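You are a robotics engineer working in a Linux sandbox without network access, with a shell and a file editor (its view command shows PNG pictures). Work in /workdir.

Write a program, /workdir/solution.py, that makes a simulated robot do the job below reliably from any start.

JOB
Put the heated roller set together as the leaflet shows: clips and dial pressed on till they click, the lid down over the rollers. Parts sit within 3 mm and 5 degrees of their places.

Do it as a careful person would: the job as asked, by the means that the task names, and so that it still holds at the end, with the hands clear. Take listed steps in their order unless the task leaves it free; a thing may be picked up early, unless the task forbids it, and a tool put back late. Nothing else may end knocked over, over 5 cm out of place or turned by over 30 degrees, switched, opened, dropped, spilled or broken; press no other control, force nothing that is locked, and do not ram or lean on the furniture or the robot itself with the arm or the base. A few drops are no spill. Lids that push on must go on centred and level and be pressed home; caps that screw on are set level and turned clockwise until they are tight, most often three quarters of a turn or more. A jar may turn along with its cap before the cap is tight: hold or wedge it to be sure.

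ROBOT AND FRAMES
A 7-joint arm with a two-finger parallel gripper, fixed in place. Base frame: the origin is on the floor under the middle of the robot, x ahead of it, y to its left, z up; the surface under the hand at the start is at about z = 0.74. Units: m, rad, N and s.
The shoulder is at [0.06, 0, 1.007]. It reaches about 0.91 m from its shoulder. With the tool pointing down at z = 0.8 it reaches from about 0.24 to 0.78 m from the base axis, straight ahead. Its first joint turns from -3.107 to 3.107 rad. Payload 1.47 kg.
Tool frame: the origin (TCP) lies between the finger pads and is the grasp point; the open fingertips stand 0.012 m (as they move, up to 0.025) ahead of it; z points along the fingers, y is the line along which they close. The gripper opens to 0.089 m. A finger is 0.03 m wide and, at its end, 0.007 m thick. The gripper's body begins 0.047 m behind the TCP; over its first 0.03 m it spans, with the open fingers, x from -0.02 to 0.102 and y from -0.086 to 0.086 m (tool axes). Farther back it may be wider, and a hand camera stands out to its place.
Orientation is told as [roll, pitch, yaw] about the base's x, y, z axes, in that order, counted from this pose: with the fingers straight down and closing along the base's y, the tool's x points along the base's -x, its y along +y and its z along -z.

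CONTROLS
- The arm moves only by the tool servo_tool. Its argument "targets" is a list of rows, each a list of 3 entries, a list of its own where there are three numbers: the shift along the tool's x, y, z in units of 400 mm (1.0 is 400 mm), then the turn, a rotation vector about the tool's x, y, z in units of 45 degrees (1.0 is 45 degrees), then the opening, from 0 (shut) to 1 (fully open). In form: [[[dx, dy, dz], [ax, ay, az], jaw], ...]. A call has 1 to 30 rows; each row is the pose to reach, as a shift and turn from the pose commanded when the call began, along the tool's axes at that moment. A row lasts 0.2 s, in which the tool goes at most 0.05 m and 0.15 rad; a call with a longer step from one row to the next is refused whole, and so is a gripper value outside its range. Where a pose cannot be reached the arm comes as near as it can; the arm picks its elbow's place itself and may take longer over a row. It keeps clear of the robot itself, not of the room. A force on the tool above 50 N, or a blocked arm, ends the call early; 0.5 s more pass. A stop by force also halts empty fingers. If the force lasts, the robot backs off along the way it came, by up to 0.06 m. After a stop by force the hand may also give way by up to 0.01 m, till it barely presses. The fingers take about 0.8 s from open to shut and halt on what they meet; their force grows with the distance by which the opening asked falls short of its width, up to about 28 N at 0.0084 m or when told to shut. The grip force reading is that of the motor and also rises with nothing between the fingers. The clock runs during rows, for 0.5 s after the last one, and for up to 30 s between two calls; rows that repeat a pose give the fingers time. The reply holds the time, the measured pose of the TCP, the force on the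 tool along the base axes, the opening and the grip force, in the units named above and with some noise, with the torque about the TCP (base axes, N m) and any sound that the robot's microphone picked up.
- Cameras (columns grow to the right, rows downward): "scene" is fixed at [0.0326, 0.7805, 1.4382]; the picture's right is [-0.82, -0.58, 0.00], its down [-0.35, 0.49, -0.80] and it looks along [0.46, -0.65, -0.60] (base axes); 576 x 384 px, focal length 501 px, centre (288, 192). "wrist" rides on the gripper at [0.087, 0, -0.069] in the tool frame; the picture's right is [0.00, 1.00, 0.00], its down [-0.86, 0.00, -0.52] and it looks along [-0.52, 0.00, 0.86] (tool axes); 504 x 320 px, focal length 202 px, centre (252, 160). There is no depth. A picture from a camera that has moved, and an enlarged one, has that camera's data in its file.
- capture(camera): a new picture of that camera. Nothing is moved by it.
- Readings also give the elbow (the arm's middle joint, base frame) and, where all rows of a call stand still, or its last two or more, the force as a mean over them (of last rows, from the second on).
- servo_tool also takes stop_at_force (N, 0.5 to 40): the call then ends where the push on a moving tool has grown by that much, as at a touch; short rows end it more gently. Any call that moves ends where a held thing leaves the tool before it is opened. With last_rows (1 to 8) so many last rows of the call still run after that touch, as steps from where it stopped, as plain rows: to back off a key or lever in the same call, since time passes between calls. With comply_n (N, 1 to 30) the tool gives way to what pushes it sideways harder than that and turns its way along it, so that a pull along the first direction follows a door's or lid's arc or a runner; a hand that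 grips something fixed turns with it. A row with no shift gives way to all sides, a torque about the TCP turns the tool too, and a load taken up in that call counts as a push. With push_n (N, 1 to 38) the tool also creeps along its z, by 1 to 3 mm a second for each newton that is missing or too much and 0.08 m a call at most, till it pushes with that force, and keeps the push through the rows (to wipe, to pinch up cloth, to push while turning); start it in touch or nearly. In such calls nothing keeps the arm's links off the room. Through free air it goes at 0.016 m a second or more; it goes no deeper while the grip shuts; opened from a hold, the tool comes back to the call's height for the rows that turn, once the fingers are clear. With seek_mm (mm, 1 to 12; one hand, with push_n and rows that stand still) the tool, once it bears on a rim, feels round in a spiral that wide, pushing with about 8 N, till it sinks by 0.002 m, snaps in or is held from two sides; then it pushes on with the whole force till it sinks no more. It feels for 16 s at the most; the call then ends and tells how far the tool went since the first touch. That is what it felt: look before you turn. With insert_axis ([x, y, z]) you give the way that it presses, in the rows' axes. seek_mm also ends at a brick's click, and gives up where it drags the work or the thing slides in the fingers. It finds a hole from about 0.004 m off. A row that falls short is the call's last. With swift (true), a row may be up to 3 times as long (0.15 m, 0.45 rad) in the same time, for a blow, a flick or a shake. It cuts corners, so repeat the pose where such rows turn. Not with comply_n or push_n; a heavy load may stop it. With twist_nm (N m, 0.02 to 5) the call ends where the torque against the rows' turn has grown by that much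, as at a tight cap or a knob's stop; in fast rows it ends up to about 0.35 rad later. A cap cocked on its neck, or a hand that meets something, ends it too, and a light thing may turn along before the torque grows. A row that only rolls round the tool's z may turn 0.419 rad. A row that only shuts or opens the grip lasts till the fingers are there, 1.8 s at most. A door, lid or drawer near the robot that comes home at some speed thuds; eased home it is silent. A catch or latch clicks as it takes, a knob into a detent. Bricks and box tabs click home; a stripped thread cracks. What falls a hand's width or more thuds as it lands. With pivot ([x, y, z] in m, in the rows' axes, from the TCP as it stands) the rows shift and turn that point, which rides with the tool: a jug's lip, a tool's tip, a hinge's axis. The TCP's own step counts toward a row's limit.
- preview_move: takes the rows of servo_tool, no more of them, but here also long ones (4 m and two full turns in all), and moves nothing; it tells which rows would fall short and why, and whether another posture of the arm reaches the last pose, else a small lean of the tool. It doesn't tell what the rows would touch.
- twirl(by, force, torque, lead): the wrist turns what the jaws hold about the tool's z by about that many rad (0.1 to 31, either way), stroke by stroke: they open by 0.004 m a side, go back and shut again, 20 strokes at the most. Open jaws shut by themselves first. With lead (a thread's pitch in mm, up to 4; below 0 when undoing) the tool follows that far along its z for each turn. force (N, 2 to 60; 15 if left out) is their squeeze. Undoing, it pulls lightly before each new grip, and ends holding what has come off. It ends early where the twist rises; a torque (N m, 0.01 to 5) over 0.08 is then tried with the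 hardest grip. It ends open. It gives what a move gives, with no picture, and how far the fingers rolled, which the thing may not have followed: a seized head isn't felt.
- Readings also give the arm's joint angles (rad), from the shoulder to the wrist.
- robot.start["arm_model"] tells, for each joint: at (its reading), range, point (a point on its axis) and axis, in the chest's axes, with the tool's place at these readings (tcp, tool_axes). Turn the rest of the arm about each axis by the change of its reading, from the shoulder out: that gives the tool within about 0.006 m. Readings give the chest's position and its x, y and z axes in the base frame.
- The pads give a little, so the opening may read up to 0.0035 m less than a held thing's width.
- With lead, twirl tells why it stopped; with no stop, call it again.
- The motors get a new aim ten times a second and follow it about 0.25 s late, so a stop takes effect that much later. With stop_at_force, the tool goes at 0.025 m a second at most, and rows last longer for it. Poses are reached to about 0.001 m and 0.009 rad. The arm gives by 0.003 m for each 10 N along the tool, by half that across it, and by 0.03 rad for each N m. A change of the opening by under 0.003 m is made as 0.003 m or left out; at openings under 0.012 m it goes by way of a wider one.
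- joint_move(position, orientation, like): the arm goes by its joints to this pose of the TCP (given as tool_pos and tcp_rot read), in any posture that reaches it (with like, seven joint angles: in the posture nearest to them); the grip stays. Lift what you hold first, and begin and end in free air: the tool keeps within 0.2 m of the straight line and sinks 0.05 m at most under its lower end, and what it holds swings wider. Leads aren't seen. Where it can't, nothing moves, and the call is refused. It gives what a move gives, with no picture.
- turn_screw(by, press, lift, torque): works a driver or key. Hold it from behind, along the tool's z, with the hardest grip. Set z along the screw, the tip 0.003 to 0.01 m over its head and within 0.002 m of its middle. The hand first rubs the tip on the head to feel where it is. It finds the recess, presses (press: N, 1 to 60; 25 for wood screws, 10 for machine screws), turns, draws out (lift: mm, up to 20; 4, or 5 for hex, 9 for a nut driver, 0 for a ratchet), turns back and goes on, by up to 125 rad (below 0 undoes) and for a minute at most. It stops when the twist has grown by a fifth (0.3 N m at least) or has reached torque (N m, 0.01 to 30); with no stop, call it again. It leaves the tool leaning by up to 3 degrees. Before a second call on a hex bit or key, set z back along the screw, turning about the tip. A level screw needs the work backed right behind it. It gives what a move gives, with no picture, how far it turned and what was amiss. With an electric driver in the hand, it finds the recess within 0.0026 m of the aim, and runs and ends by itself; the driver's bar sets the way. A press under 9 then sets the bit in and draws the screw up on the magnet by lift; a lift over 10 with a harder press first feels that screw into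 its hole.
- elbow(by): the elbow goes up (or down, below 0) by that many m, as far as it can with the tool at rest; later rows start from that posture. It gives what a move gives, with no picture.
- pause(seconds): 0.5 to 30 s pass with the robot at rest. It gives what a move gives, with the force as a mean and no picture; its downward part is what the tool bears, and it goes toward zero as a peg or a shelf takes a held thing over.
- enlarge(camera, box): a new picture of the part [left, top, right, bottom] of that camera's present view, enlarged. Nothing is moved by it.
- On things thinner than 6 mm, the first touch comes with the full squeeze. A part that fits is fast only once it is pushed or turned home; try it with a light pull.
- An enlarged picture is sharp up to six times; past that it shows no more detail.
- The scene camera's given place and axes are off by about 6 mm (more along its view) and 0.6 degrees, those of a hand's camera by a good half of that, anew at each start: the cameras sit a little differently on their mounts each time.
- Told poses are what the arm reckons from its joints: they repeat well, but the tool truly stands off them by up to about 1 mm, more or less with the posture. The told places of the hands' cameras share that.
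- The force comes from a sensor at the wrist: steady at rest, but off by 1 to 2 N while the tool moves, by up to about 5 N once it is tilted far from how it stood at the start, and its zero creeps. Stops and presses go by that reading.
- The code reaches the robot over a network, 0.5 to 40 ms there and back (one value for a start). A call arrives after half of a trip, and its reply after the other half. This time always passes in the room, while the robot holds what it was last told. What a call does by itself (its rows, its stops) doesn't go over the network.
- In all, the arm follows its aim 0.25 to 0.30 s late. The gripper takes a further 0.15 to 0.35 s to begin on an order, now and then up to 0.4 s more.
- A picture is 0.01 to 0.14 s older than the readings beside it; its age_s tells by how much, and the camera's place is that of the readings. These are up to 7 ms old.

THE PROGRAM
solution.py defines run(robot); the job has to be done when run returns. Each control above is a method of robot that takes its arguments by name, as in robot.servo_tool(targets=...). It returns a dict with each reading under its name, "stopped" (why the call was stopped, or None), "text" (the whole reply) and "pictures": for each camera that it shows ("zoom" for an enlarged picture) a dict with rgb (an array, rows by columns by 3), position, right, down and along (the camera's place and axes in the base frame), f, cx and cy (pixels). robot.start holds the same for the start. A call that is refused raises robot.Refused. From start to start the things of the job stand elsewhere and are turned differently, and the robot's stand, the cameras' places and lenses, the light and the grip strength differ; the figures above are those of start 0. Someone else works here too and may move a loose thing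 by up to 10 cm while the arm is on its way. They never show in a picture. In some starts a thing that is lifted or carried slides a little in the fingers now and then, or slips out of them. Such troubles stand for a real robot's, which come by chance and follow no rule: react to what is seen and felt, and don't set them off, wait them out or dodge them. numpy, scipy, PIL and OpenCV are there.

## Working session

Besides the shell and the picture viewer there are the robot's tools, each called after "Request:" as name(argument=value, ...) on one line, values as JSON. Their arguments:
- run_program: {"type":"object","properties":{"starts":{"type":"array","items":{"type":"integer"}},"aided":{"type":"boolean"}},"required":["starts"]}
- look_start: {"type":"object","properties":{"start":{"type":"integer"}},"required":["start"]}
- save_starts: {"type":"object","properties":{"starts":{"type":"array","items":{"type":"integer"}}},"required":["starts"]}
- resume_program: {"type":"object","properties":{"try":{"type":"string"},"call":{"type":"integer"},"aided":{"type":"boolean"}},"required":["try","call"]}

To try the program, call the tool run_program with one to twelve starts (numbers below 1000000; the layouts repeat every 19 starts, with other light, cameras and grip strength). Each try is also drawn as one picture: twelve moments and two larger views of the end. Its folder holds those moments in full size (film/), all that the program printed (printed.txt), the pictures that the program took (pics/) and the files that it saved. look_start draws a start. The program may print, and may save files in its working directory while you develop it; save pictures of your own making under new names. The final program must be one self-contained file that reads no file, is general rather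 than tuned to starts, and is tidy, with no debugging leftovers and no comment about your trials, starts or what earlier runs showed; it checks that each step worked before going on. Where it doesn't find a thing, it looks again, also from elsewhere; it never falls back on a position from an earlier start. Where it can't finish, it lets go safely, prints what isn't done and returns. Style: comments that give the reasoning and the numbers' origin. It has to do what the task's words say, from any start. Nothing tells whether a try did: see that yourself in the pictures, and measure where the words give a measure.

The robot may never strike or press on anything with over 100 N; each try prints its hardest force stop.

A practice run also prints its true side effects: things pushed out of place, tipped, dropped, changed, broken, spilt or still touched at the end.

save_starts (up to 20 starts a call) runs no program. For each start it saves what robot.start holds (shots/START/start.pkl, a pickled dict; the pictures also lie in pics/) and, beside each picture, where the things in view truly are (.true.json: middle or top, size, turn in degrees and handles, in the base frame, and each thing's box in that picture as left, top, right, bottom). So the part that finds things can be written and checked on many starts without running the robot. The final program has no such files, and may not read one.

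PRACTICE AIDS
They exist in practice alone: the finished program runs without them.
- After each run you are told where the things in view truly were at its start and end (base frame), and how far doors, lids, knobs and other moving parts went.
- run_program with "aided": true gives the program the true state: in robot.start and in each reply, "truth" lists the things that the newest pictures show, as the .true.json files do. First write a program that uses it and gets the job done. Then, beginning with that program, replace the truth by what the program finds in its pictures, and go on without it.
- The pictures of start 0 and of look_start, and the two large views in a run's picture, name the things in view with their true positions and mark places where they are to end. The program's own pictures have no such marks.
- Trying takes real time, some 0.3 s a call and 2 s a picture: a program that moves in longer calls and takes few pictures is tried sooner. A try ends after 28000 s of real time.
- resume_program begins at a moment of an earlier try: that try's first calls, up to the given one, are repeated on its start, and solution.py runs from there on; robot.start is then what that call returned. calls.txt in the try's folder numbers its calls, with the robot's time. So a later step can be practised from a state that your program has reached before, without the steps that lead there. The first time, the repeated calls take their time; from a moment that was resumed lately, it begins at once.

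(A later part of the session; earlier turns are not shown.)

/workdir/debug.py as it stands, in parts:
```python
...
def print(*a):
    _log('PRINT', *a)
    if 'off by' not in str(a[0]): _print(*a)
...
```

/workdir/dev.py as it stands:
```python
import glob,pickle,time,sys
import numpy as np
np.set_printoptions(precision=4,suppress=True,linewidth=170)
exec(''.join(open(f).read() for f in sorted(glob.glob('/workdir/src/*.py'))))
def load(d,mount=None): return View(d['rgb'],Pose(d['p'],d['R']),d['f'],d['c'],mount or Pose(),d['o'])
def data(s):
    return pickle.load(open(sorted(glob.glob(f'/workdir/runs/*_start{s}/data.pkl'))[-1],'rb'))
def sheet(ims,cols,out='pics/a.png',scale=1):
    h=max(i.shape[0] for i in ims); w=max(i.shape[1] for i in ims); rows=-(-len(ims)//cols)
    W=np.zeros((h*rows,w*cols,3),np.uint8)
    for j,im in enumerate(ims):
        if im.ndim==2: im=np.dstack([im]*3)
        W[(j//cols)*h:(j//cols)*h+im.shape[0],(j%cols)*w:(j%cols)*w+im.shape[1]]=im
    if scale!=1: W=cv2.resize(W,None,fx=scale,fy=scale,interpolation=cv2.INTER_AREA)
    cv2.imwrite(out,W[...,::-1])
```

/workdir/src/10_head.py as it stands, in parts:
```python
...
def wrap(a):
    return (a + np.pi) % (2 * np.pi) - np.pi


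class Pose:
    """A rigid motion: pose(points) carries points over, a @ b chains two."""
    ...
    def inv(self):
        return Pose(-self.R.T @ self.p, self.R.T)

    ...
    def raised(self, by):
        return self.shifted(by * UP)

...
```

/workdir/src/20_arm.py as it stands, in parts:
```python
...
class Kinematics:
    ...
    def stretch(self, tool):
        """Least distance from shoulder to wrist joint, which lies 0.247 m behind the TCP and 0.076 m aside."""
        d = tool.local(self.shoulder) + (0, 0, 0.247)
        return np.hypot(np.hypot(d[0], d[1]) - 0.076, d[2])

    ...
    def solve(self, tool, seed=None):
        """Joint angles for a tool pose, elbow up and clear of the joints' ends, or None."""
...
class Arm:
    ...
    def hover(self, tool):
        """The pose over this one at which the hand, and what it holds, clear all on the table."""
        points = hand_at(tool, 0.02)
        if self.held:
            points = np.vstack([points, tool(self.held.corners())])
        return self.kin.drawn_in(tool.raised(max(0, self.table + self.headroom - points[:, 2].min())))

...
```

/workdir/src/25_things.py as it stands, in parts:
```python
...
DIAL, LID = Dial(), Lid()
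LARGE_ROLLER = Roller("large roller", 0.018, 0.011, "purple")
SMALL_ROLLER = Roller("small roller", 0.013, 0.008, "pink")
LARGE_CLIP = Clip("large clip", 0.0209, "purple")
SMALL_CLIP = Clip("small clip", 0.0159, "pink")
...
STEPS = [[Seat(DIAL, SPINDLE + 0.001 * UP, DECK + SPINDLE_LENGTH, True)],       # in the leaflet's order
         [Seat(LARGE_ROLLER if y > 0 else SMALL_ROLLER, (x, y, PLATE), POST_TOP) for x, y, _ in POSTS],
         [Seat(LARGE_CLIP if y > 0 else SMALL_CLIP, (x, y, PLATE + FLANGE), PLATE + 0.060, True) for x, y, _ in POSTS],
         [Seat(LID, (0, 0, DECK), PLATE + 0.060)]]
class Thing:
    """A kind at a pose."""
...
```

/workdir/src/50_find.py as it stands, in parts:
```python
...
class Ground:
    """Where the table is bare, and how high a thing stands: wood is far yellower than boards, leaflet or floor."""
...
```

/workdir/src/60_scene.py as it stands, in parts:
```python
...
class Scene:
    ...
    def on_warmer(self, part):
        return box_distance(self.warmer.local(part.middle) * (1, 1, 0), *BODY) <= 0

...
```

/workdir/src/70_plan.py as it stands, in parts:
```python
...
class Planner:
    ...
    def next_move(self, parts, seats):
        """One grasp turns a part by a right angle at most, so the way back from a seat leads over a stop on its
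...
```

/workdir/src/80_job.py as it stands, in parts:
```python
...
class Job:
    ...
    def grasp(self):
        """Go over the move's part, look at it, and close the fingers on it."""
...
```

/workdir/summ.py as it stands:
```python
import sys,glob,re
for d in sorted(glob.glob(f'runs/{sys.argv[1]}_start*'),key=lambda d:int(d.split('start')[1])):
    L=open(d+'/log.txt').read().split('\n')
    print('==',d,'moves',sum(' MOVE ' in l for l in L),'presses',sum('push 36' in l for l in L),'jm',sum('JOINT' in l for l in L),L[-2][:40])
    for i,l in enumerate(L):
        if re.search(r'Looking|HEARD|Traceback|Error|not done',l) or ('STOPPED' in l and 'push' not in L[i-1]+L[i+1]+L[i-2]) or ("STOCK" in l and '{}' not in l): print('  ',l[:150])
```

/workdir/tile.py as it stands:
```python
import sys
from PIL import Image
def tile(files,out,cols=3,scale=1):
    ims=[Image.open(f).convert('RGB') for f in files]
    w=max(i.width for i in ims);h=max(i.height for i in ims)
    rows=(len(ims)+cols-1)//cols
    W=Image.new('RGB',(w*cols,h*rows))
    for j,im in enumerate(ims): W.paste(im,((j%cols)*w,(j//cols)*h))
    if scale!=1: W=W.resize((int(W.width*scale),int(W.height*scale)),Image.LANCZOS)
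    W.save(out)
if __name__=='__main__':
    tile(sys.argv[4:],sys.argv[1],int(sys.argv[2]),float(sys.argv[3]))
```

Request:
run_program(starts=[39,40,41,42])

```text
start 39: the program ran to its end; ended at 1388 s after 998 calls; force stops 0; side effects: hr small clip1 is still touched; picture: runs/015_start39/film.png
truly, at the start (base frame, m): roller warmer middle [0.605, -0.055, 0.786], turned -90.0 degrees; large roller middle [0.528, 0.327, 0.778], turned 175.0 degrees; large roller middle [0.415, 0.075, 0.77], turned -124.0 degrees; large roller middle [0.585, 0.245, 0.778], turned -90.0 degrees; small roller middle [0.411, 0.262, 0.77], turned 171.0 degrees; small roller middle [0.562, 0.173, 0.778], turned -82.0 degrees; small roller middle [0.582, 0.32, 0.778], turned -90.0 degrees; small roller middle [0.757, 0.043, 0.77], turned -140.0 degrees; warmer lid middle [0.7, 0.245, 0.799], turned -90.0 degrees; large roller clip middle [0.54, -0.399, 0.765], turned 176.0 degrees; large roller clip middle [0.55, -0.45, 0.765], turned -10.0 degrees; large roller clip middle [0.613, -0.348, 0.77], turned -60.0 degrees; small roller clip middle [0.468, -0.299, 0.753], turned -21.0 degrees; small roller clip middle [0.678, -0.249, 0.761], turned 101.0 degrees; small roller clip middle [0.681, -0.433, 0.761], turned -165.0 degrees; small roller clip middle [0.631, -0.26, 0.761], turned -149.0 degrees
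truly, at the end (base frame, m): roller warmer middle [0.605, -0.055, 0.786], turned -90.0 degrees; large roller middle [0.661, 0.023, 0.816], turned 143.0 degrees; large roller middle [0.661, -0.132, 0.816], turned -167.0 degrees; large roller middle [0.661, -0.055, 0.816], turned -120.0 degrees; small roller middle [0.594, -0.025, 0.816], turned 129.0 degrees; small roller middle [0.593, 0.032, 0.816], turned -98.0 degrees; small roller middle [0.594, -0.142, 0.816], turned -132.0 degrees; small roller middle [0.594, -0.084, 0.816], turned -145.0 degrees; warmer lid middle [0.7, 0.245, 0.799], turned -90.0 degrees; large roller clip middle [0.665, -0.055, 0.812], turned -89.0 degrees; large roller clip middle [0.36, -0.351, 0.762], turned 0.0 degrees; large roller clip middle [0.665, 0.023, 0.812], turned -90.0 degrees; small roller clip middle [0.595, 0.031, 0.886], turned -90.0 degrees; small roller clip middle [0.595, 0.032, 0.812], turned 90.0 degrees; small roller clip middle [0.597, -0.025, 0.812], turned -89.0 degrees; small roller clip middle [0.631, -0.26, 0.761], turned -149.0 degrees
Looking again: the warmer's dots are not where they were.
Looking again: the arm falls short of the pose.
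Looking again: the fingers met something on the way to the small clip.
Looking again: the small clip does not go on.
Looking again: the small clip does not go on.
not done

start 40: the program ran to its end; ended at 977 s after 758 calls; force stops 0; side effects: hr small clip3 is still touched; picture: runs/015_start40/film.png
truly, at the start (base frame, m): roller warmer middle [0.637, 0.037, 0.786], turned -88.0 degrees; large roller middle [0.515, 0.44, 0.778], turned -90.0 degrees; large roller middle [0.525, 0.26, 0.778], turned -160.0 degrees; large roller middle [0.532, 0.359, 0.778], turned -111.0 degrees; small roller middle [0.453, 0.387, 0.77], turned 80.0 degrees; small roller middle [0.473, 0.182, 0.77], turned 90.0 degrees; small roller middle [0.582, 0.42, 0.778], turned -90.0 degrees; small roller middle [0.583, 0.273, 0.778], turned -90.0 degrees; warmer lid middle [0.7, 0.345, 0.799], turned -90.0 degrees; large roller clip middle [0.576, -0.362, 0.765], turned -162.0 degrees; large roller clip middle [0.446, -0.262, 0.757], turned -43.0 degrees; large roller clip middle [0.689, -0.349, 0.765], turned 160.0 degrees; small roller clip middle [0.546, -0.26, 0.761], turned 27.0 degrees; small roller clip middle [0.695, -0.186, 0.761], turned -138.0 degrees; small roller clip middle [0.617, -0.267, 0.761], turned -24.0 degrees; small roller clip middle [0.617, -0.197, 0.77], turned -12.0 degrees
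truly, at the end (base frame, m): roller warmer middle [0.637, 0.037, 0.786], turned -88.0 degrees; large roller middle [0.696, -0.039, 0.816], turned -126.0 degrees; large roller middle [0.693, 0.039, 0.816], turned 171.0 degrees; large roller middle [0.692, 0.118, 0.816], turned -142.0 degrees; small roller middle [0.626, 0.066, 0.816], turned 29.0 degrees; small roller middle [0.624, 0.124, 0.816], turned 87.0 degrees; small roller middle [0.628, -0.05, 0.816], turned -124.0 degrees; small roller middle [0.627, 0.008, 0.816], turned -126.0 degrees; warmer lid middle [0.7, 0.345, 0.799], turned -90.0 degrees; large roller clip middle [0.697, 0.039, 0.812], turned -88.0 degrees; large roller clip middle [0.699, -0.039, 0.812], turned -88.0 degrees; large roller clip middle [0.689, -0.349, 0.765], turned 160.0 degrees; small roller clip middle [0.631, 0.008, 0.812], turned 87.0 degrees; small roller clip middle [0.695, -0.186, 0.761], turned -138.0 degrees; small roller clip middle [0.627, 0.009, 0.886], turned 92.0 degrees; small roller clip middle [0.631, -0.049, 0.812], turned -87.0 degrees
Looking again: the dial does not go on.
Looking again: the small clip slipped out of the fingers.
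Looking again: the arm falls short of the pose.
Looking again: the small clip slipped out of the fingers.
Looking again: the small clip does not go on.
not done

start 41: the program ran to its end; ended at 521 s after 452 calls; force stops 0; side effects: none; picture: runs/015_start41/film.png
truly, at the start (base frame, m): roller warmer middle [0.71, 0.041, 0.786], turned 83.0 degrees; large roller middle [0.565, 0.44, 0.778], turned -90.0 degrees; large roller middle [0.433, 0.182, 0.77], turned 72.0 degrees; large roller middle [0.635, 0.345, 0.778], turned -90.0 degrees; small roller middle [0.416, 0.355, 0.77], turned 39.0 degrees; small roller middle [0.548, 0.278, 0.778], turned -49.0 degrees; small roller middle [0.632, 0.42, 0.778], turned -90.0 degrees; small roller middle [0.633, 0.273, 0.778], turned -90.0 degrees; warmer lid middle [0.75, 0.345, 0.799], turned -90.0 degrees; large roller clip middle [0.514, -0.356, 0.757], turned -31.0 degrees; large roller clip middle [0.601, -0.266, 0.765], turned -139.0 degrees; large roller clip middle [0.729, -0.191, 0.765], turned 64.0 degrees; small roller clip middle [0.521, -0.266, 0.753], turned 2.0 degrees; small roller clip middle [0.662, -0.347, 0.761], turned 147.0 degrees; small roller clip middle [0.716, -0.362, 0.761], turned 40.0 degrees; small roller clip middle [0.672, -0.142, 0.761], turned 74.0 degrees
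truly, at the end (base frame, m): roller warmer middle [0.71, 0.041, 0.786], turned 83.0 degrees; large roller middle [0.565, 0.44, 0.778], turned -90.0 degrees; large roller middle [0.433, 0.182, 0.77], turned 72.0 degrees; large roller middle [0.635, 0.345, 0.778], turned -90.0 degrees; small roller middle [0.416, 0.355, 0.77], turned 39.0 degrees; small roller middle [0.548, 0.278, 0.778], turned -49.0 degrees; small roller middle [0.632, 0.42, 0.778], turned -90.0 degrees; small roller middle [0.633, 0.273, 0.778], turned -90.0 degrees; warmer lid middle [0.75, 0.345, 0.799], turned -90.0 degrees; large roller clip middle [0.601, -0.266, 0.765], turned -139.0 degrees; large roller clip middle [0.729, -0.191, 0.765], turned 64.0 degrees; small roller clip middle [0.521, -0.266, 0.753], turned 2.0 degrees; small roller clip middle [0.662, -0.347, 0.761], turned 147.0 degrees; small roller clip middle [0.716, -0.362, 0.761], turned 40.0 degrees; small roller clip middle [0.672, -0.142, 0.761], turned 74.0 degrees; heat dial middle [0.792, 0.116, 0.789], turned 87.0 degrees
Looking again: the dial does not go on.
Looking again: the dial is not where it was.
Looking again: no dial can be taken.
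Looking again: no dial can be taken.
Looking again: no dial can be taken.
not done

start 42: the program ran to its end; ended at 1486 s after 1035 calls; force stops 0; side effects: none; picture: runs/015_start42/film.png
truly, at the start (base frame, m): roller warmer middle [0.703, -0.018, 0.786], turned -89.0 degrees; large roller middle [0.615, 0.39, 0.778], turned -90.0 degrees; large roller middle [0.489, 0.229, 0.77], turned -12.0 degrees; large roller middle [0.685, 0.295, 0.778], turned -90.0 degrees; small roller middle [0.61, 0.325, 0.778], turned -90.0 degrees; small roller middle [0.657, 0.211, 0.778], turned 49.0 degrees; small roller middle [0.682, 0.37, 0.778], turned -90.0 degrees; small roller middle [0.855, 0.097, 0.77], turned -31.0 degrees; warmer lid middle [0.8, 0.295, 0.799], turned -90.0 degrees; large roller clip middle [0.451, -0.298, 0.757], turned 173.0 degrees; large roller clip middle [0.559, -0.338, 0.757], turned -132.0 degrees; large roller clip middle [0.713, -0.298, 0.77], turned -60.0 degrees; small roller clip middle [0.562, -0.253, 0.753], turned 151.0 degrees; small roller clip middle [0.644, -0.203, 0.77], turned -110.0 degrees; small roller clip middle [0.684, -0.39, 0.761], turned -167.0 degrees; small roller clip middle [0.727, -0.243, 0.761], turned 4.0 degrees
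truly, at the end (base frame, m): roller warmer middle [0.703, -0.018, 0.786], turned -89.0 degrees; large roller middle [0.758, 0.06, 0.816], turned -123.0 degrees; large roller middle [0.76, -0.017, 0.816], turned -34.0 degrees; large roller middle [0.76, -0.095, 0.816], turned -123.0 degrees; small roller middle [0.693, -0.106, 0.816], turned -131.0 degrees; small roller middle [0.69, 0.011, 0.816], turned 24.0 degrees; small roller middle [0.689, 0.068, 0.816], turned -104.0 degrees; small roller middle [0.692, -0.047, 0.816], turned -10.0 degrees; warmer lid middle [0.725, -0.019, 0.829], turned -89.0 degrees; large roller clip middle [0.762, 0.06, 0.812], turned -93.0 degrees; large roller clip middle [0.763, -0.018, 0.812], turned -92.0 degrees; large roller clip middle [0.764, -0.095, 0.812], turned -90.0 degrees; small roller clip middle [0.695, -0.047, 0.812], turned -88.0 degrees; small roller clip middle [0.693, 0.011, 0.812], turned -90.0 degrees; small roller clip middle [0.692, 0.068, 0.812], turned -89.0 degrees; small roller clip middle [0.696, -0.106, 0.812], turned -97.0 degrees
Looking again: the small clip slipped out of the fingers.
Looking again: the small clip slipped out of the fingers.
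Looking again: a large clip does not stay square.
Looking again: a large clip does not stay square.
done
```

```bash
cd /workdir; python3 summ.py 015; echo; sed -n '3,22p' runs/015_start41/log.txt | cut -c1-170
```

```text
== runs/015_start39 moves 26 presses 4 jm 8 [998] real 1674 cpu 189
   [61] PRINT Looking again: the warmer's dots are not where they were.
   [126] STOCK missing {'lid': 1} loose 15 table 0.7404 mount [ 0.006  -0.0039 -0.0012] minq 0.66
   [441] PRINT Looking again: the arm falls short of the pose.
   [526] STOCK missing {'small clip': 1} loose 5 table 0.7404 mount [ 0.006  -0.0039 -0.0012] minq 0.66
   [634] PRINT Looking again: the fingers met something on the way to the small clip.
   [709] STOCK missing {'small clip': 1} loose 4 table 0.7404 mount [ 0.006  -0.0039 -0.0012] minq 0.78
   [804] PRINT Looking again: the small clip does not go on.
   [890] STOCK missing {'small clip': 1} loose 4 table 0.7404 mount [ 0.006  -0.0039 -0.0012] minq 0.78
   [998] PRINT Looking again: the small clip does not go on.
   [998] PRINT not done
== runs/015_start40 moves 21 presses 1 jm 2 [758] real 1158 cpu 109
   [106] PRINT Looking again: the dial does not go on.
   [347]   STOPPED stopped in row 5: the held thing left the tool; the commanded pose is now the measured one [1.8, -0.7, -0.9]
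   [347] PRINT Looking again: the small clip slipped out of the fingers.
   [450] PRINT Looking again: the arm falls short of the pose.
   [495] STOCK missing {'small clip': 1} loose 6 table 0.7410 mount [ 0.0008 -0.0011 -0.0056] minq 0.79
   [534] STOCK missing {'small clip': 1} loose 6 table 0.7410 mount [ 0.0008 -0.0011 -0.0056] minq 0.78
   [637]   HEARD thud
   [637]   STOPPED stopped in row 1: the held thing left the tool; the commanded pose is now the measured one [0.8, 0.8, 0.5]
   [637] PRINT Looking again: the small clip slipped out of the fingers.
   [675] STOCK missing {'small clip': 1} loose 4 table 0.7410 mount [ 0.0008 -0.0011 -0.0056] minq 0.81
   [713] STOCK missing {'small clip': 1} loose 4 table 0.7410 mount [ 0.0008 -0.0011 -0.0056] minq 0.81
   [758] PRINT Looking again: the small clip does not go on.
   [758] PRINT not done
== runs/015_start41 moves 3 presses 0 jm 0 [452] real 706 cpu 231
   [142] PRINT Looking again: the dial does not go on.
   [185] STOCK missing {'dial': 1} loose 15 table 0.7412 mount [-0.0012  0.0028 -0.003 ] minq 0.77
   [227] PRINT Looking again: the dial is not where it was.
   [263] STOCK missing {'dial': 1} loose 15 table 0.7412 mount [-0.0012  0.0028 -0.003 ] minq 0.76
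   [299] STOCK missing {'dial': 1} loose 15 table 0.7412 mount [-0.0012  0.0028 -0.003 ] minq 0.76
   [299] PRINT Looking again: no dial can be taken.
   [338] STOCK missing {'dial': 1} loose 15 table 0.7412 mount [-0.0012  0.0028 -0.003 ] minq 0.77
   [376] STOCK missing {'dial': 1} loose 15 table 0.7412 mount [-0.0012  0.0028 -0.003 ] minq 0.75
   [376] PRINT Looking again: no dial can be taken.
   [413] STOCK missing {'dial': 1} loose 15 table 0.7412 mount [-0.0012  0.0028 -0.003 ] minq 0.76
   [452] STOCK missing {'dial': 1} loose 15 table 0.7412 mount [-0.0012  0.0028 -0.003 ] minq 0.76
   [452] PRINT Looking again: no dial can be taken.
   [452] PRINT not done
== runs/015_start42 moves 31 presses 5 jm 5 [1035] real 1775 cpu 124
   [303]   HEARD thud
   [303]   STOPPED stopped in row 24: the held thing left the tool; the commanded pose is now the measured one [0.0, -0.6, 0.4]
   [303] PRINT Looking again: the small clip slipped out of the fingers.
   [655]   HEARD thud
   [655]   STOPPED stopped in row 22: the held thing left the tool; the commanded pose is now the measured one [0.2, -1.2, -0.1]
   [655] PRINT Looking again: the small clip slipped out of the fingers.
   [809] PRINT Looking again: a large clip does not stay square.
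   [918] PRINT Looking again: a large clip does not stay square.

[60] MOVE dial [ 0.7275 -0.2847  0.7569] st1 cost 0.4 m0.004 L20 tw45 w0.026 -> seat [0.7917 0.1152 0.7802] up1 L20 tw-46 0s
[63]   look dial q0.95 [-0.  -0.1  0.5]mm [0.2 0.1 0.2]deg [ 0.7275 -0.2847  0.7574]
[67]   feel 6 free=True off [ 0.5 -0.4  0.6] F [0.5 0.3 1.1] o0.0394 click=False
[72]   hand dial q0.97 [-0.1 -0.7  0. ]mm [-0.3  0.7 -0.7]deg [0.7901 0.1139 0.8752]
[74]   warmer q0.93 [ 0.  -0.1 -1.2]mm [-0.  -0.   0.1]deg [0.6876 0.043  0.7401] 82.7
[77]   feel 8 free=True off [0.4 0.4 4.8] F [-4.3 -0.8  6.5] o0.0255 click=False
[79]   push 20 [0.1 0.4 0.6] F[-5. -1. 15.] o0.0255 g28.1 | [0.4 0.4 0.9] F[-1. -0.  2.] o0.0255 g27.7 click=False
[85]   feel 6 free=True off [ 0.2 -0.1 -0.7] F [0.4 0.3 0.8] o0.0000 click=False
[87]   push 28 [-0.8 -0.9 -1. ] F[-6. -1. 17.] o0.0000 g22.1 | [-0.2 -0.4 -0.7] F[-1. -0.  2.] o0.0000 g21.8 click=False
[94]   feel 6 free=True off [-0.5  0.5 -0. ] F [0.1 0.5 0.9] o0.0000 click=False
[96]   push 28 [-0.6  0.3 -0.7] F[-4. -0. 17.] o0.0000 g21.9 | [-0.5  0.3 -0.3] F[0. 0. 2.] o0.0000 g22.0 click=False
[98] MOVE dial [0.7916 0.1153 0.7881] st1 cost 0.2 m0.004 L20 tw-1 w0.026 -> seat [0.7916 0.1153 0.7791] up1 L20 tw-1 0s
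[101]   look dial q0.89 [0.5 0.1 1.4]mm [-0.  -0.   0.5]deg [0.7921 0.1154 0.7895]
[104]   feel 6 free=True off [-0.3  0.3 -0.6] F [0.2 0.3 0.9] o0.0405 click=False
[110]   hand dial q0.98 [-0.2 -0.7 -0.9]mm [ 0.  -0.1  0.1]deg [0.7914 0.1142 0.8738]
[112]   warmer q0.94 [ 0.4 -0.1  0. ]mm [ 0. -0. -0.]deg [0.688  0.0429 0.7401] 82.7
[115]   feel 8 free=False off [ 0.2 -0.5 10.4] F [0.2 0.4 0.9] o0.0255 click=False
[118]   hand dial q1.00 [-0.2  0.1  0.1]mm [-0.1  2.   0.6]deg [0.7926 0.1154 0.8754]
[120]   warmer q0.97 [-0.1  0.2  0.2]mm [ 0. -0. -0.]deg [0.6879 0.0431 0.7403] 82.7
[123]   feel 8 free=False off [ 0.2  0.2 10.1] F [0.1 0.4 0.6] o0.0255 click=False
```

```bash
cd /workdir; show(){ awk -v a=$2 -v b=$3 '{n=substr($1,2)+0; if(n>=a&&n<=b)print}' runs/$1/log.txt | cut -c1-165; }; echo 39; show 015_start39 0 62;  show 015_start39 405 441; show 015_start39 526 634 | grep -v "look \|warmer q"; echo 40; show 015_start40 60 106 | grep feel;  show 015_start40 325 350; show 015_start40 385 450 | grep -v "look \|warmer q"
```

```text
39
[37]   warmer q0.54 [ 0.9  1.1 -2.3]mm [-0. -0. -2.]deg [ 0.6209 -0.0509  0.7377] -90.0
[46]   JOINT_MOVE
[61] PRINT Looking again: the warmer's dots are not where they were.
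[405]   feel 6 free=True off [-0.2  0.5 -0.2] F [ 0.  -0.2  0. ] o0.0456 click=True
[410]   hand small clip q0.86 [ 0.4  0.1 -0.7]mm [ 0.2  0.5 -1.1]deg [0.5943 0.0319 0.8879]
[412]   warmer q0.67 [-0.2 -0.1 -0. ]mm [-0.  -0.   0.1]deg [ 0.628  -0.0552  0.74  ] -89.9
[415]   feel 8 free=False off [ 1.  -0.3  5.3] F [-0.4 -0.3  0.7] o0.0316 click=False
[417]   push 20 [ 1.1 -0.3  1.1] F[-5. -0. 20.] o0.0316 g27.9 | [-0.2 -0.3  1.4] F[ 2.  0. -1.] o0.0316 g27.8 click=False
[423]   feel 6 free=True off [0.6 0.2 0.5] F [-0.2 -0.1 -0.2] o0.0335 click=False
[426]   push 36 [ 1.5 -0.5 -1.7] F[-5. -1. 28.] o0.0257 g16.9 | [ 0.9 -0.2 -1.9] F[ 2. -1. -1.] o0.0257 g17.0 click=False
[428] MOVE small clip! [0.5939 0.0318 0.812 ] st-1 cost 2.9 m0.004 L50 tw-3 w0.032 -> table [ 0.3724 -0.2356  0.7563] up0 L40 tw-97 12s
[431]   look small clip q0.84 [-0.9  1.2  0.7]mm [ 0.9 -1.8 -1.4]deg [0.593  0.033  0.8127]
[434]   feel 6 free=True off [ 0.9  0.7 -0.5] F [-0.7 -0.5 -0.2] o0.0460 click=False
[441] PRINT Looking again: the arm falls short of the pose.
[526] STOCK missing {'small clip': 1} loose 5 table 0.7404 mount [ 0.006  -0.0039 -0.0012] minq 0.66
[526] MOVE large clip [ 0.5392 -0.4004  0.7619] st0 cost 1.8 m0.004 L50 tw-55 w0.042 -> table [ 0.36   -0.348   0.7844] up-1 L40 tw5 5s
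[532]   feel 6 free=True off [0.5 0.3 0.2] F [-0.2 -0.1 -0.3] o0.0558 click=False
[537]   hand large clip q0.94 [ 0.2  0.5 -0.8]mm [-0.3 -0.1 -0.1]deg [ 0.3607 -0.3465  0.8861]
[541]   feel 3 free=False off [0.3 0.1 5.4] F [-0.2  0.2  0.1] o0.0417 click=False
[543] MOVE large clip [ 0.36   -0.348   0.7624] st-1 cost 0.0 m0.004 L0 tw4 w0.042 -> seat [ 0.6618 -0.0558  0.8336] up-1 L0 tw5 0s
[549]   feel 6 free=True off [-0.3  0.5  0. ] F [-0.1 -0.4 -0.4] o0.0558 click=False
[554]   hand large clip q0.93 [ 0.9  0.5 -0.4]mm [-0.1  0.1 -0.3]deg [ 0.6611 -0.0538  0.8858]
[559]   feel 8 free=False off [ 1.  -0.1  6. ] F [ 0.1 -0.3  0.6] o0.0417 click=False
[561]   push 20 [0.6 0.2 0.8] F[-2. -0. 17.] o0.0417 g27.8 | [-0.   0.2  0.9] F[ 5. -1. -1.] o0.0417 g27.6 click=True
[566] PRINT large clip: off by [ 0.1 -0.7  0.8] mm, [-0.4 -0.1  1.1] deg
[566] MOVE large clip [ 0.5497 -0.4511  0.7621] st0 cost 1.8 m0.004 L50 tw-58 w0.042 -> table [ 0.36   -0.348   0.7404] up1 L40 tw5 4s
[572]   feel 6 free=True off [-0.2 -0.2 -0.4] F [-0.1 -0.1 -0.3] o0.0558 click=True
[577]   hand large clip q0.89 [-0.   0.6 -1.2]mm [-0.2  0.2  2.5]deg [ 0.3606 -0.3469  0.8866]
[580]   feel 3 free=False off [-0.3  0.   5.2] F [0.1 0.  0.8] o0.0417 click=True
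[582] MOVE large clip [ 0.36   -0.348   0.7624] st1 cost 0.0 m0.004 L0 tw4 w0.042 -> seat [ 0.6621 -0.1333  0.7901] up1 L0 tw13 0s
[588]   feel 6 free=True off [ 0.8 -0.4 -0.4] F [-0.3 -0.2 -0.2] o0.0558 click=True
[593]   hand large clip q0.91 [ 0.4  0.3 -1.1]mm [ 0.4  0.5 -0.6]deg [ 0.6619 -0.1331  0.8876]
[598]   feel 8 free=True off [ 0.9 -0.   4.1] F [-1.1  0.2  5.6] o0.0417 click=False
[600]   push 20 [ 0.9 -0.   0.1] F[-4.  1. 16.] o0.0417 g27.7 | [ 0.8 -0.   0.1] F[-0. -1.  1.] o0.0417 g28.0 click=False
[606]   feel 6 free=True off [ 0.8 -0.1 -0.2] F [-0.1 -0.2 -0.2] o0.0437 click=False
[609]   push 36 [ 1.2  0.1 -1.9] F[-4.  0. 25.] o0.0359 g15.8 | [ 1.1  0.  -1.8] F[ 4. -1. -0.] o0.0359 g16.9 click=False
[611] MOVE large clip! [ 0.662  -0.1336  0.8123] st-1 cost 4.3 m0.004 L0 tw13 w0.042 -> table [ 0.36   -0.348   0.7844] up-1 L0 tw-41 21s
[617]   feel 6 free=True off [-0.2 -0.2 -0.4] F [-0.5 -0.3 -0.1] o0.0558 click=False
[623]   hand large clip q0.93 [ 0.2  0.1 -0.5]mm [ 0.2 -0.1  1.3]deg [ 0.3596 -0.3468  0.8877]
[626]   feel 3 free=False off [-0.2 -0.4  5.8] F [-0.1 -0.4 -0.5] o0.0417 click=False
[628] MOVE small clip [ 0.4675 -0.3001  0.7503] st0 cost 2.0 m0.004 L50 tw-75 w0.032 -> table [ 0.42   -0.1     0.7844] up-1 L40 tw-71 4s
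[634]   feel 6 free=False off [0.3 0.3 6.8] F [-1.3  0.3  1.3] o0.0456 click=False
[634] PRINT Looking again: the fingers met something on the way to the small clip.
40
[68]   feel 6 free=True off [ 0.  -0.  -0.8] F [0.2 0.2 0.1] o0.0405 click=False
[78]   feel 8 free=False off [-0.3  0.2 10.5] F [0.2 0.3 0. ] o0.0255 click=False
[86]   feel 8 free=False off [ 0.4 -0.3 10.2] F [0.3 0.1 0. ] o0.0255 click=False
[95]   feel 8 free=False off [ 0.4 -0.2 10.8] F [ 0.2  0.1 -0.3] o0.0255 click=False
[103]   feel 8 free=False off [ 0.4  0.8 11.5] F [ 0.2  0.3 -0.2] o0.0255 click=False
[328]   hand small clip q0.88 [-0.4 -0.1 -0.7]mm [0.7 0.9 9.8]deg [ 0.6286 -0.0495  0.8874]
[330]   warmer q0.86 [-0.   0.1  0.2]mm [ 0.   0.  -0.1]deg [0.6595 0.0388 0.7408] -88.2
[333]   feel 8 free=False off [ 0.8 -0.6  6.1] F [0.  0.6 1.5] o0.0315 click=False
[335]   push 20 [ 0.2 -0.7  0.7] F[-3. -0. 19.] o0.0315 g27.6 | [-0.1 -0.3  0.6] F[ 2. -0.  1.] o0.0315 g27.7 click=True
[339]   look small clip q0.86 [ 0.1 -0.4  2. ]mm [0.1 0.6 4.8]deg [ 0.6284 -0.0496  0.8148]
[339] PRINT small clip: off by [ 0.4 -0.1  2. ] mm, [-0.6  0.1  4.8] deg
[339] MOVE small clip [ 0.5447 -0.2595  0.7583] st0 cost 1.7 m0.004 L50 tw-36 w0.032 -> table [ 0.364 -0.344  0.785] up-1 L40 tw-40 6s
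[342]   look small clip q0.74 [ 0.  -0.4  0.2]mm [-0.1 -0.   0.1]deg [ 0.5447 -0.2598  0.7585]
[345]   feel 6 free=True off [-0.2 -0.2  0.1] F [ 1.8 -0.5 -0.4] o0.0460 click=True
[347]   STOPPED stopped in row 5: the held thing left the tool; the commanded pose is now the measured one [1.8, -0.7, -0.9]
[347] PRINT Looking again: the small clip slipped out of the fingers.
[385] STOCK missing {} loose 7 table 0.7410 mount [ 0.0008 -0.0011 -0.0056] minq 0.81
[385] MOVE small clip [ 0.5452 -0.2542  0.7578] st0 cost 1.7 m0.004 L50 tw-33 w0.032 -> table [ 0.356 -0.352  0.785] up-1 L40 tw-39 6s
[388]   JOINT_MOVE
[395]   feel 6 free=True off [-0.6 -0.3  0.6] F [ 1.4 -0.5 -0.6] o0.0455 click=True
[401]   hand small clip q0.97 [-0.1  0.2 -1.1]mm [-0.4  0.2 -2.9]deg [ 0.3548 -0.3511  0.8874]
[404]   feel 3 free=False off [0.1 0.7 5.8] F [-1.   1.   1.2] o0.0315 click=True
[406] MOVE small clip [ 0.356 -0.352  0.763] st-1 cost 0.0 m0.004 L0 tw-40 w0.032 -> seat [0.6262 0.0091 0.8344] up-1 L0 tw1 0s
[413]   feel 6 free=True off [-0.4  0.4 -0.5] F [0.2 0.6 0.8] o0.0455 click=True
[418]   hand small clip q0.85 [ 0.1  0.1 -0.8]mm [ 0.1  0.7 -0.6]deg [0.6256 0.0105 0.8857]
[423]   feel 8 free=False off [ 0.8 -0.2  5.4] F [0.  0.4 1.5] o0.0315 click=False
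[425]   push 20 [ 0.6 -0.3  1.1] F[-2. -0. 19.] o0.0315 g27.8 | [-0.2 -0.3  1.4] F[2. 0. 1.] o0.0315 g28.2 click=False
[432]   feel 6 free=True off [ 0.5  0.3 -0.4] F [0.1 0.7 0.8] o0.0336 click=False
[435]   push 36 [ 1.3  0.2 -2.1] F[-6. -0. 29.] o0.0255 g16.3 | [ 0.8 -0.  -2.1] F[ 1. -0.  3.] o0.0255 g16.5 click=False
[437] MOVE small clip! [0.6263 0.0086 0.8127] st-1 cost 2.9 m0.004 L50 tw1 w0.032 -> table [0.452  0.026  0.7569] up0 L40 tw-93 14s
[444]   feel 6 free=True off [0.5 0.1 0.3] F [-0.4  0.1 -0.3] o0.0455 click=False
[450] PRINT Looking again: the arm falls short of the pose.
```

```bash
cd /workdir; sed -n 434,446p runs/015_start39/calls.txt; cat >> dev.py <<'E'
KINDS={k.name:k for k in (DIAL,LID,LARGE_ROLLER,SMALL_ROLLER,LARGE_CLIP,SMALL_CLIP)}; KINDS.update({k.name+'!':k.tried for k in (LARGE_CLIP,SMALL_CLIP)})
def ang(T): return 'L%.0f tw%.0f'%(np.degrees(np.arccos(min(1,-T.R[2,2]))),np.degrees(wrap(T.yaw-np.arctan2(T.p[1],T.p[0]-.06))))
def state(f):
    d=pickle.load(open(f,'rb'))
    class R: start=d['start']
    job=Job(R); sc=job.scene
    sc.eye.mount=Pose(*d['mount']); sc.arm.table=d['table']; sc.white=d['white']; sc.far=d['far']; sc.warmer=Pose(*d['warmer']); sc.calibrated=True
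    sc.ground=Ground.__new__(Ground); sc.ground.__dict__.update(d['ground'])
    sc.filled=[s for st,fl in zip(STEPS,d['filled']) for s,f in zip(st,fl) if f]; sc.loose=[Thing(KINDS[n],Pose(p,r)) for n,p,r in d['loose']]
    return job
E
cat > t_x.py <<'E'
from dev import *
job=state('runs/015_start39/m0428.pkl'); sc=job.scene; arm=job.arm
seats=[s for s in STEPS[2] if s not in sc.filled]
m=job.planner.next_move([p for p in sc.loose if sc.on_warmer(p)],seats)
a=m.part.pose@m.grasp.tool; b=m.goal.pose@m.grasp.tool
arm.held=Thing(m.part.kind,m.grasp.tool.inv())
for T in (a,arm.hover(a),b,arm.hover(b),arm.hover(b).raised(.06)): print(ang(T),T.p,T.R[:,2],arm.kin.stretch(T),arm.kin.solve(T))
print(arm.kin.low,arm.kin.high)
E
timeout 200 python3 t_x.py; ls runs/015_start39/pics | sed -n 1,200p | grep png | tr '\n' ' ' | cut -c1-900
```

```text
434 600.9 s servo_tool
435 602.8 s servo_tool
436 606.0 s servo_tool
437 607.0 s servo_tool
438 613.8 s servo_tool
439 614.7 s servo_tool
440 615.9 s servo_tool
441 622.6 s servo_tool
442 624.3 s servo_tool
443 625.3 s servo_tool
444 628.1 s joint_move
445 629.1 s servo_tool
446 630.9 s servo_tool
L50 tw-3 [0.5796 0.0318 0.8376] [ 0.766   0.0009 -0.6428] 0.2909722732677701 [ 0.1466  0.3564 -0.0321  2.6222  0.1249 -0.7094 -0.0115]
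L50 tw-3 [0.5796 0.0318 0.913 ] [ 0.766   0.0009 -0.6428] 0.28289379616266136 [ 0.0969  0.0773  0.0518  2.6446  0.2625 -0.4615 -0.1437]
L40 tw-97 [ 0.3699 -0.2381  0.7705] [ 0.4545  0.4545 -0.766 ] 0.3293765431056225 [-0.9697  0.2779  0.0126  2.4129  0.9685  0.8716  0.5964]
L40 tw-97 [ 0.3699 -0.2381  0.8955] [ 0.4545  0.4545 -0.766 ] 0.3384076060007442 [-1.0024 -0.0465  0.0037  2.4004  0.7774  1.1105  0.8838]
L40 tw-97 [ 0.3699 -0.2381  0.9555] [ 0.4545  0.4545 -0.766 ] 0.35726621662962726 [-1.0211 -0.1513  0.0033  2.3351  0.7217  1.2454  0.9974]
[-3.0543 -2.0246 -3.0543 -0.0524 -3.0543 -1.6581 -3.0543] [3.0543 2.0595 3.0543 3.1591 3.0543 3.1067 3.0543]
000_scene.png 000_wrist.png 004_zoom.png 005_zoom.png 006_zoom.png 007_zoom.png 010_zoom.png 011_zoom.png 012_zoom.png 013_zoom.png 017_zoom.png 018_zoom.png 019_zoom.png 020_zoom.png 024_zoom.png 025_zoom.png 026_zoom.png 027_zoom.png 031_zoom.png 032_zoom.png 033_zoom.png 034_zoom.png 038_zoom.png 039_zoom.png 040_zoom.png 041_zoom.png 045_zoom.png 048_zoom.png 056_zoom.png 060_zoom.png 064_zoom.png 067_zoom.png 071_zoom.png 075_zoom.png 076_zoom.png 077_zoom.png 078_zoom.png 081_zoom.png 082_zoom.png 083_zoom.png 084_zoom.png 088_zoom.png 089_zoom.png 090_zoom.png 091_zoom.png 096_zoom.png 097_zoom.png 098_zoom.png 099_zoom.png 1000_zoom.png 1008_zoom.png 1016_zoom.png 1025_zoom.png 1027_zoom.png 102_zoom.png 1033_zoom.png 1035_zoom.png 103_zoom.png 1041_zoom.png 1043_zoom.png 1049_zoom.png 104_zoom.png 1051_zoom.png 1057_zoom.png 105_zoom.png 110_zoom.png 111_zoom.png 112_zoom.png 11
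```

```bash
cd /workdir; cat > show.sh <<'E'
#!/bin/bash
awk -v a=$2 -v b=$3 '{n=substr($1,2)+0; if(n>=a&&n<=b)print}' /workdir/runs/$1/log.txt | cut -c1-${4:-165}
E
chmod +x show.sh; ./show.sh 015_start40 620 640;  ./show.sh 015_start40 713 716; echo; ./show.sh 015_start42 290 303; ./show.sh 015_start42 338 345;  ./show.sh 015_start42 640 655; ./show.sh 015_start42 690 698; ./show.sh 015_start42 750 1040 | grep -v "feel 6\|look "; python3 tile.py pics/a.png 3 1 runs/015_start39/v0631.jpg runs/015_start39/pics/045_zoom.png runs/015_start39/pics/048_zoom.png $(ls runs/015_start42/v0{8,9}*.jpg | head -3) $(ls runs/015_start42/v10*.jpg | tail -3)
```

```text
[623]   hand small clip q0.97 [-0.5  0.1 -0.4]mm [-0.2  0.4 -0.1]deg [ 0.3635 -0.3431  0.8881]
[626]   feel 3 free=False off [-0.8 -0.3  5.8] F [-0.6  1.2  1. ] o0.0315 click=True
[628] MOVE small clip [ 0.364 -0.344  0.763] st-1 cost 0.0 m0.004 L0 tw-41 w0.032 -> seat [0.6255 0.008  0.8342] up-1 L0 tw2 0s
[631]   look small clip q0.82 [-0.7 -1.3  1.7]mm [ 0.3  0.  -0.7]deg [ 0.3633 -0.3453  0.7647]
[634]   feel 6 free=True off [ 0.5  0.3 -0.2] F [0.7 0.6 0.6] o0.0460 click=True
[637]   HEARD thud
[637]   STOPPED stopped in row 1: the held thing left the tool; the commanded pose is now the measured one [0.8, 0.8, 0.5]
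[637] PRINT Looking again: the small clip slipped out of the fingers.
[713]   warmer q0.74 [-1.1 -1.  -0.6]mm [-0.  -0.  -0.4]deg [0.6589 0.039  0.7404] -88.4
[713] STOCK missing {'small clip': 1} loose 4 table 0.7410 mount [ 0.0008 -0.0011 -0.0056] minq 0.81
[713] MOVE small clip [ 0.3346 -0.2534  0.7613] st1 cost 0.0 m0.004 L0 tw-40 w0.032 -> seat [0.6257 0.0091 0.7904] up1 L0 tw1 0s

[290]   push 36 [ 0.2  0.4 -0.5] F[-2. -1. 21.] o0.0356 g4.9 | [ 0.   0.5 -0.3] F[ 0. -1.  1.] o0.0356 g4.8 click=True
[294]   look large clip q0.84 [-1.  -0.   1.5]mm [1.6 2.3 3.5]deg [ 0.7588 -0.0947  0.8127]
[294] PRINT large clip: off by [-0.6 -1.9  1.6] mm, [-2.3  1.7  3.5] deg
[294] MOVE small clip [ 0.6835 -0.3908  0.7583] st0 cost 1.8 m0.004 L51 tw-46 w0.032 -> table [ 0.404  -0.188   0.7848] up-1 L40 tw-16 5s
[297]   look small clip q0.75 [ 0.2  0.9 -0.6]mm [1.  0.2 0.5]deg [ 0.6837 -0.39    0.7577]
[300]   feel 6 free=True off [-0.2 -0.4 -0.3] F [ 0.3 -0.4  0.5] o0.0460 click=True
[303]   HEARD thud
[303]   STOPPED stopped in row 24: the held thing left the tool; the commanded pose is now the measured one [0.0, -0.6, 0.4]
[303] PRINT Looking again: the small clip slipped out of the fingers.
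[343]   warmer q0.70 [ 0.6  1.2 -0.3]mm [ 0.   0.  -0.9]deg [ 0.7246 -0.0188  0.7405] -88.9
[343] STOCK missing {} loose 6 table 0.7408 mount [ 0.0012  0.0038 -0.0024] minq 0.69
[343] MOVE small clip [ 0.3822 -0.0763  0.7562] st0 cost 1.1 m0.004 L35 tw71 w0.032 -> seat [0.689  0.0676 0.8345] up-1 L55 tw-5 0s
[640]   feel 6 free=True off [-0.1 -0.4 -0.6] F [ 0.3 -1.   0.6] o0.0340 click=False
[643]   push 36 [ 0.5  0.7 -0.9] F[-6.  1. 25.] o0.0260 g20.5 | [ 0.2  0.7 -0.8] F[1. 1. 0.] o0.0260 g20.1 click=False
[645] MOVE small clip! [ 0.6922 -0.1055  0.8113] st-1 cost 2.9 m0.004 L50 tw11 w0.032 -> table [ 0.5    -0.002   0.7567] up0 L40 tw-89 12s
[648]   look small clip q0.89 [-1.   1.1  2. ]mm [ 4.6 -1.5  1.7]deg [ 0.6913 -0.1044  0.8133]
[651]   feel 6 free=True off [ 0.   0.4 -0.2] F [-0.3 -1.1  0. ] o0.0460 click=False
[655]   HEARD thud
[655]   STOPPED stopped in row 22: the held thing left the tool; the commanded pose is now the measured one [0.2, -1.2, -0.1]
[655] PRINT Looking again: the small clip slipped out of the fingers.
[695]   warmer q0.71 [ 0.3  1.2 -0.5]mm [ 0.  -0.  -0.8]deg [ 0.7243 -0.0188  0.7403] -88.8
[695] STOCK missing {} loose 2 table 0.7408 mount [ 0.0012  0.0038 -0.0024] minq 0.67
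[695] MOVE small clip [ 0.5133 -0.0016  0.7561] st0 cost 2.8 m0.004 L30 tw-167 w0.032 -> seat [ 0.6922 -0.1065  0.7903] up1 L60 tw10 2s
[698]   look small clip q0.98 [-1.   1.   1.2]mm [ 0.4  1.1 -0. ]deg [ 0.5123 -0.0006  0.7572]
[757]   hand small clip q0.97 [ 1.1 -1.   0.8]mm [ 0.1  0.4 -0.1]deg [ 0.6925 -0.106   0.8898]
[759]   warmer q0.74 [ 0.1 -0.2  0.7]mm [ 0.   0.  -0.2]deg [ 0.7246 -0.0179  0.7397] -88.8
[762]   feel 8 free=False off [0.3 0.1 7.1] F [ 0.1 -0.9  1.3] o0.0316 click=False
[764]   push 20 [-0.4  0.2  1.7] F[-4. -0. 20.] o0.0316 g22.2 | [-0.5 -0.2  2.2] F[-0. -1.  3.] o0.0316 g22.0 click=True
[768] PRINT small clip: off by [ 0.8 -0.1  2.9] mm, [ 1.4 -1.2  6.3] deg
[772] PRINT large clip: off by 4.1 deg
[786] PRINT large clip: off by 2.8 deg
[799] PRINT large clip: off by -17.4 deg
[809] PRINT Looking again: a large clip does not stay square.
[848]   warmer q0.67 [ 0.5  1.  -0.4]mm [ 0.  -0.  -0.9]deg [ 0.7245 -0.019   0.7403] -88.9
[848] STOCK missing {} loose 1 table 0.7408 mount [ 0.0012  0.0038 -0.0024] minq 0.70
[851] PRINT large clip: off by 10.9 deg
[864] PRINT large clip: off by 5.8 deg
[877] PRINT large clip: off by 0.4 deg
[881] PRINT large clip: off by 3.1 deg
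[895] PRINT large clip: off by -2.6 deg
[908] PRINT large clip: off by 3.1 deg
[918] PRINT Looking again: a large clip does not stay square.
[957]   warmer q0.64 [ 0.7  0.8 -0.2]mm [ 0.  -0.  -0.9]deg [ 0.7247 -0.0192  0.7406] -88.9
[957] STOCK missing {} loose 1 table 0.7408 mount [ 0.0012  0.0038 -0.0024] minq 0.67
[960] PRINT large clip: off by -2.0 deg
[963] PRINT large clip: off by 0.6 deg
[966] PRINT large clip: off by 1.2 deg
[969] PRINT small clip: off by 0.3 deg
[972] PRINT small clip: off by 1.9 deg
[975] PRINT small clip: off by 2.1 deg
[979] PRINT small clip: off by 7.0 deg
[992] PRINT small clip: off by -1.2 deg
[992] MOVE lid [0.7991 0.2939 0.8006] st1 cost 0.5 m0.004 L30 tw-7 w0.024 -> seat [ 0.7247 -0.0192  0.7786] up1 L30 tw18 0s
[1004]   hand lid q0.78 [-0.5 -0.7 -0.2]mm [-0.2 -0.5 -0.1]deg [ 0.7246 -0.02    0.9139]
[1006]   warmer q0.69 [-0.1  0.6 -1.2]mm [0. 0. 0.]deg [ 0.7246 -0.0186  0.7394] -88.9
[1009]   feel 8 free=False off [ 0.5 -0.4  7.3] F [-0.3 -0.8 -1. ] o0.0236 click=False
[1013] PRINT lid: off by [ 0.7 -0.5  3.7] mm, [-1.6  0.2  0.2] deg
[1013] MOVE lid [ 0.7255 -0.0195  0.8321] st1 cost 0.0 m0.004 L8 tw3 w0.024 -> seat [ 0.7246 -0.0186  0.7774] up1 L10 tw3 0s
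[1025]   hand lid q0.74 [ 0.6  0.  -5.5]mm [-0.8 -0.1  0.1]deg [ 0.7252 -0.0185  0.9408]
[1027]   warmer q0.63 [ 0.4 -0.3  0. ]mm [ 0.  0. -0.]deg [ 0.725  -0.0189  0.7394] -89.0
[1030]   feel 8 free=False off [0.  1.7 6.6] F [-0.7  1.1 -0.9] o0.0240 click=False
[1035] PRINT lid: off by [-1.  -0.2 -0.9] mm, [ 0.1  0.8 -0.1] deg
[1035] PRINT done
[1035] real 1775 cpu 124
```

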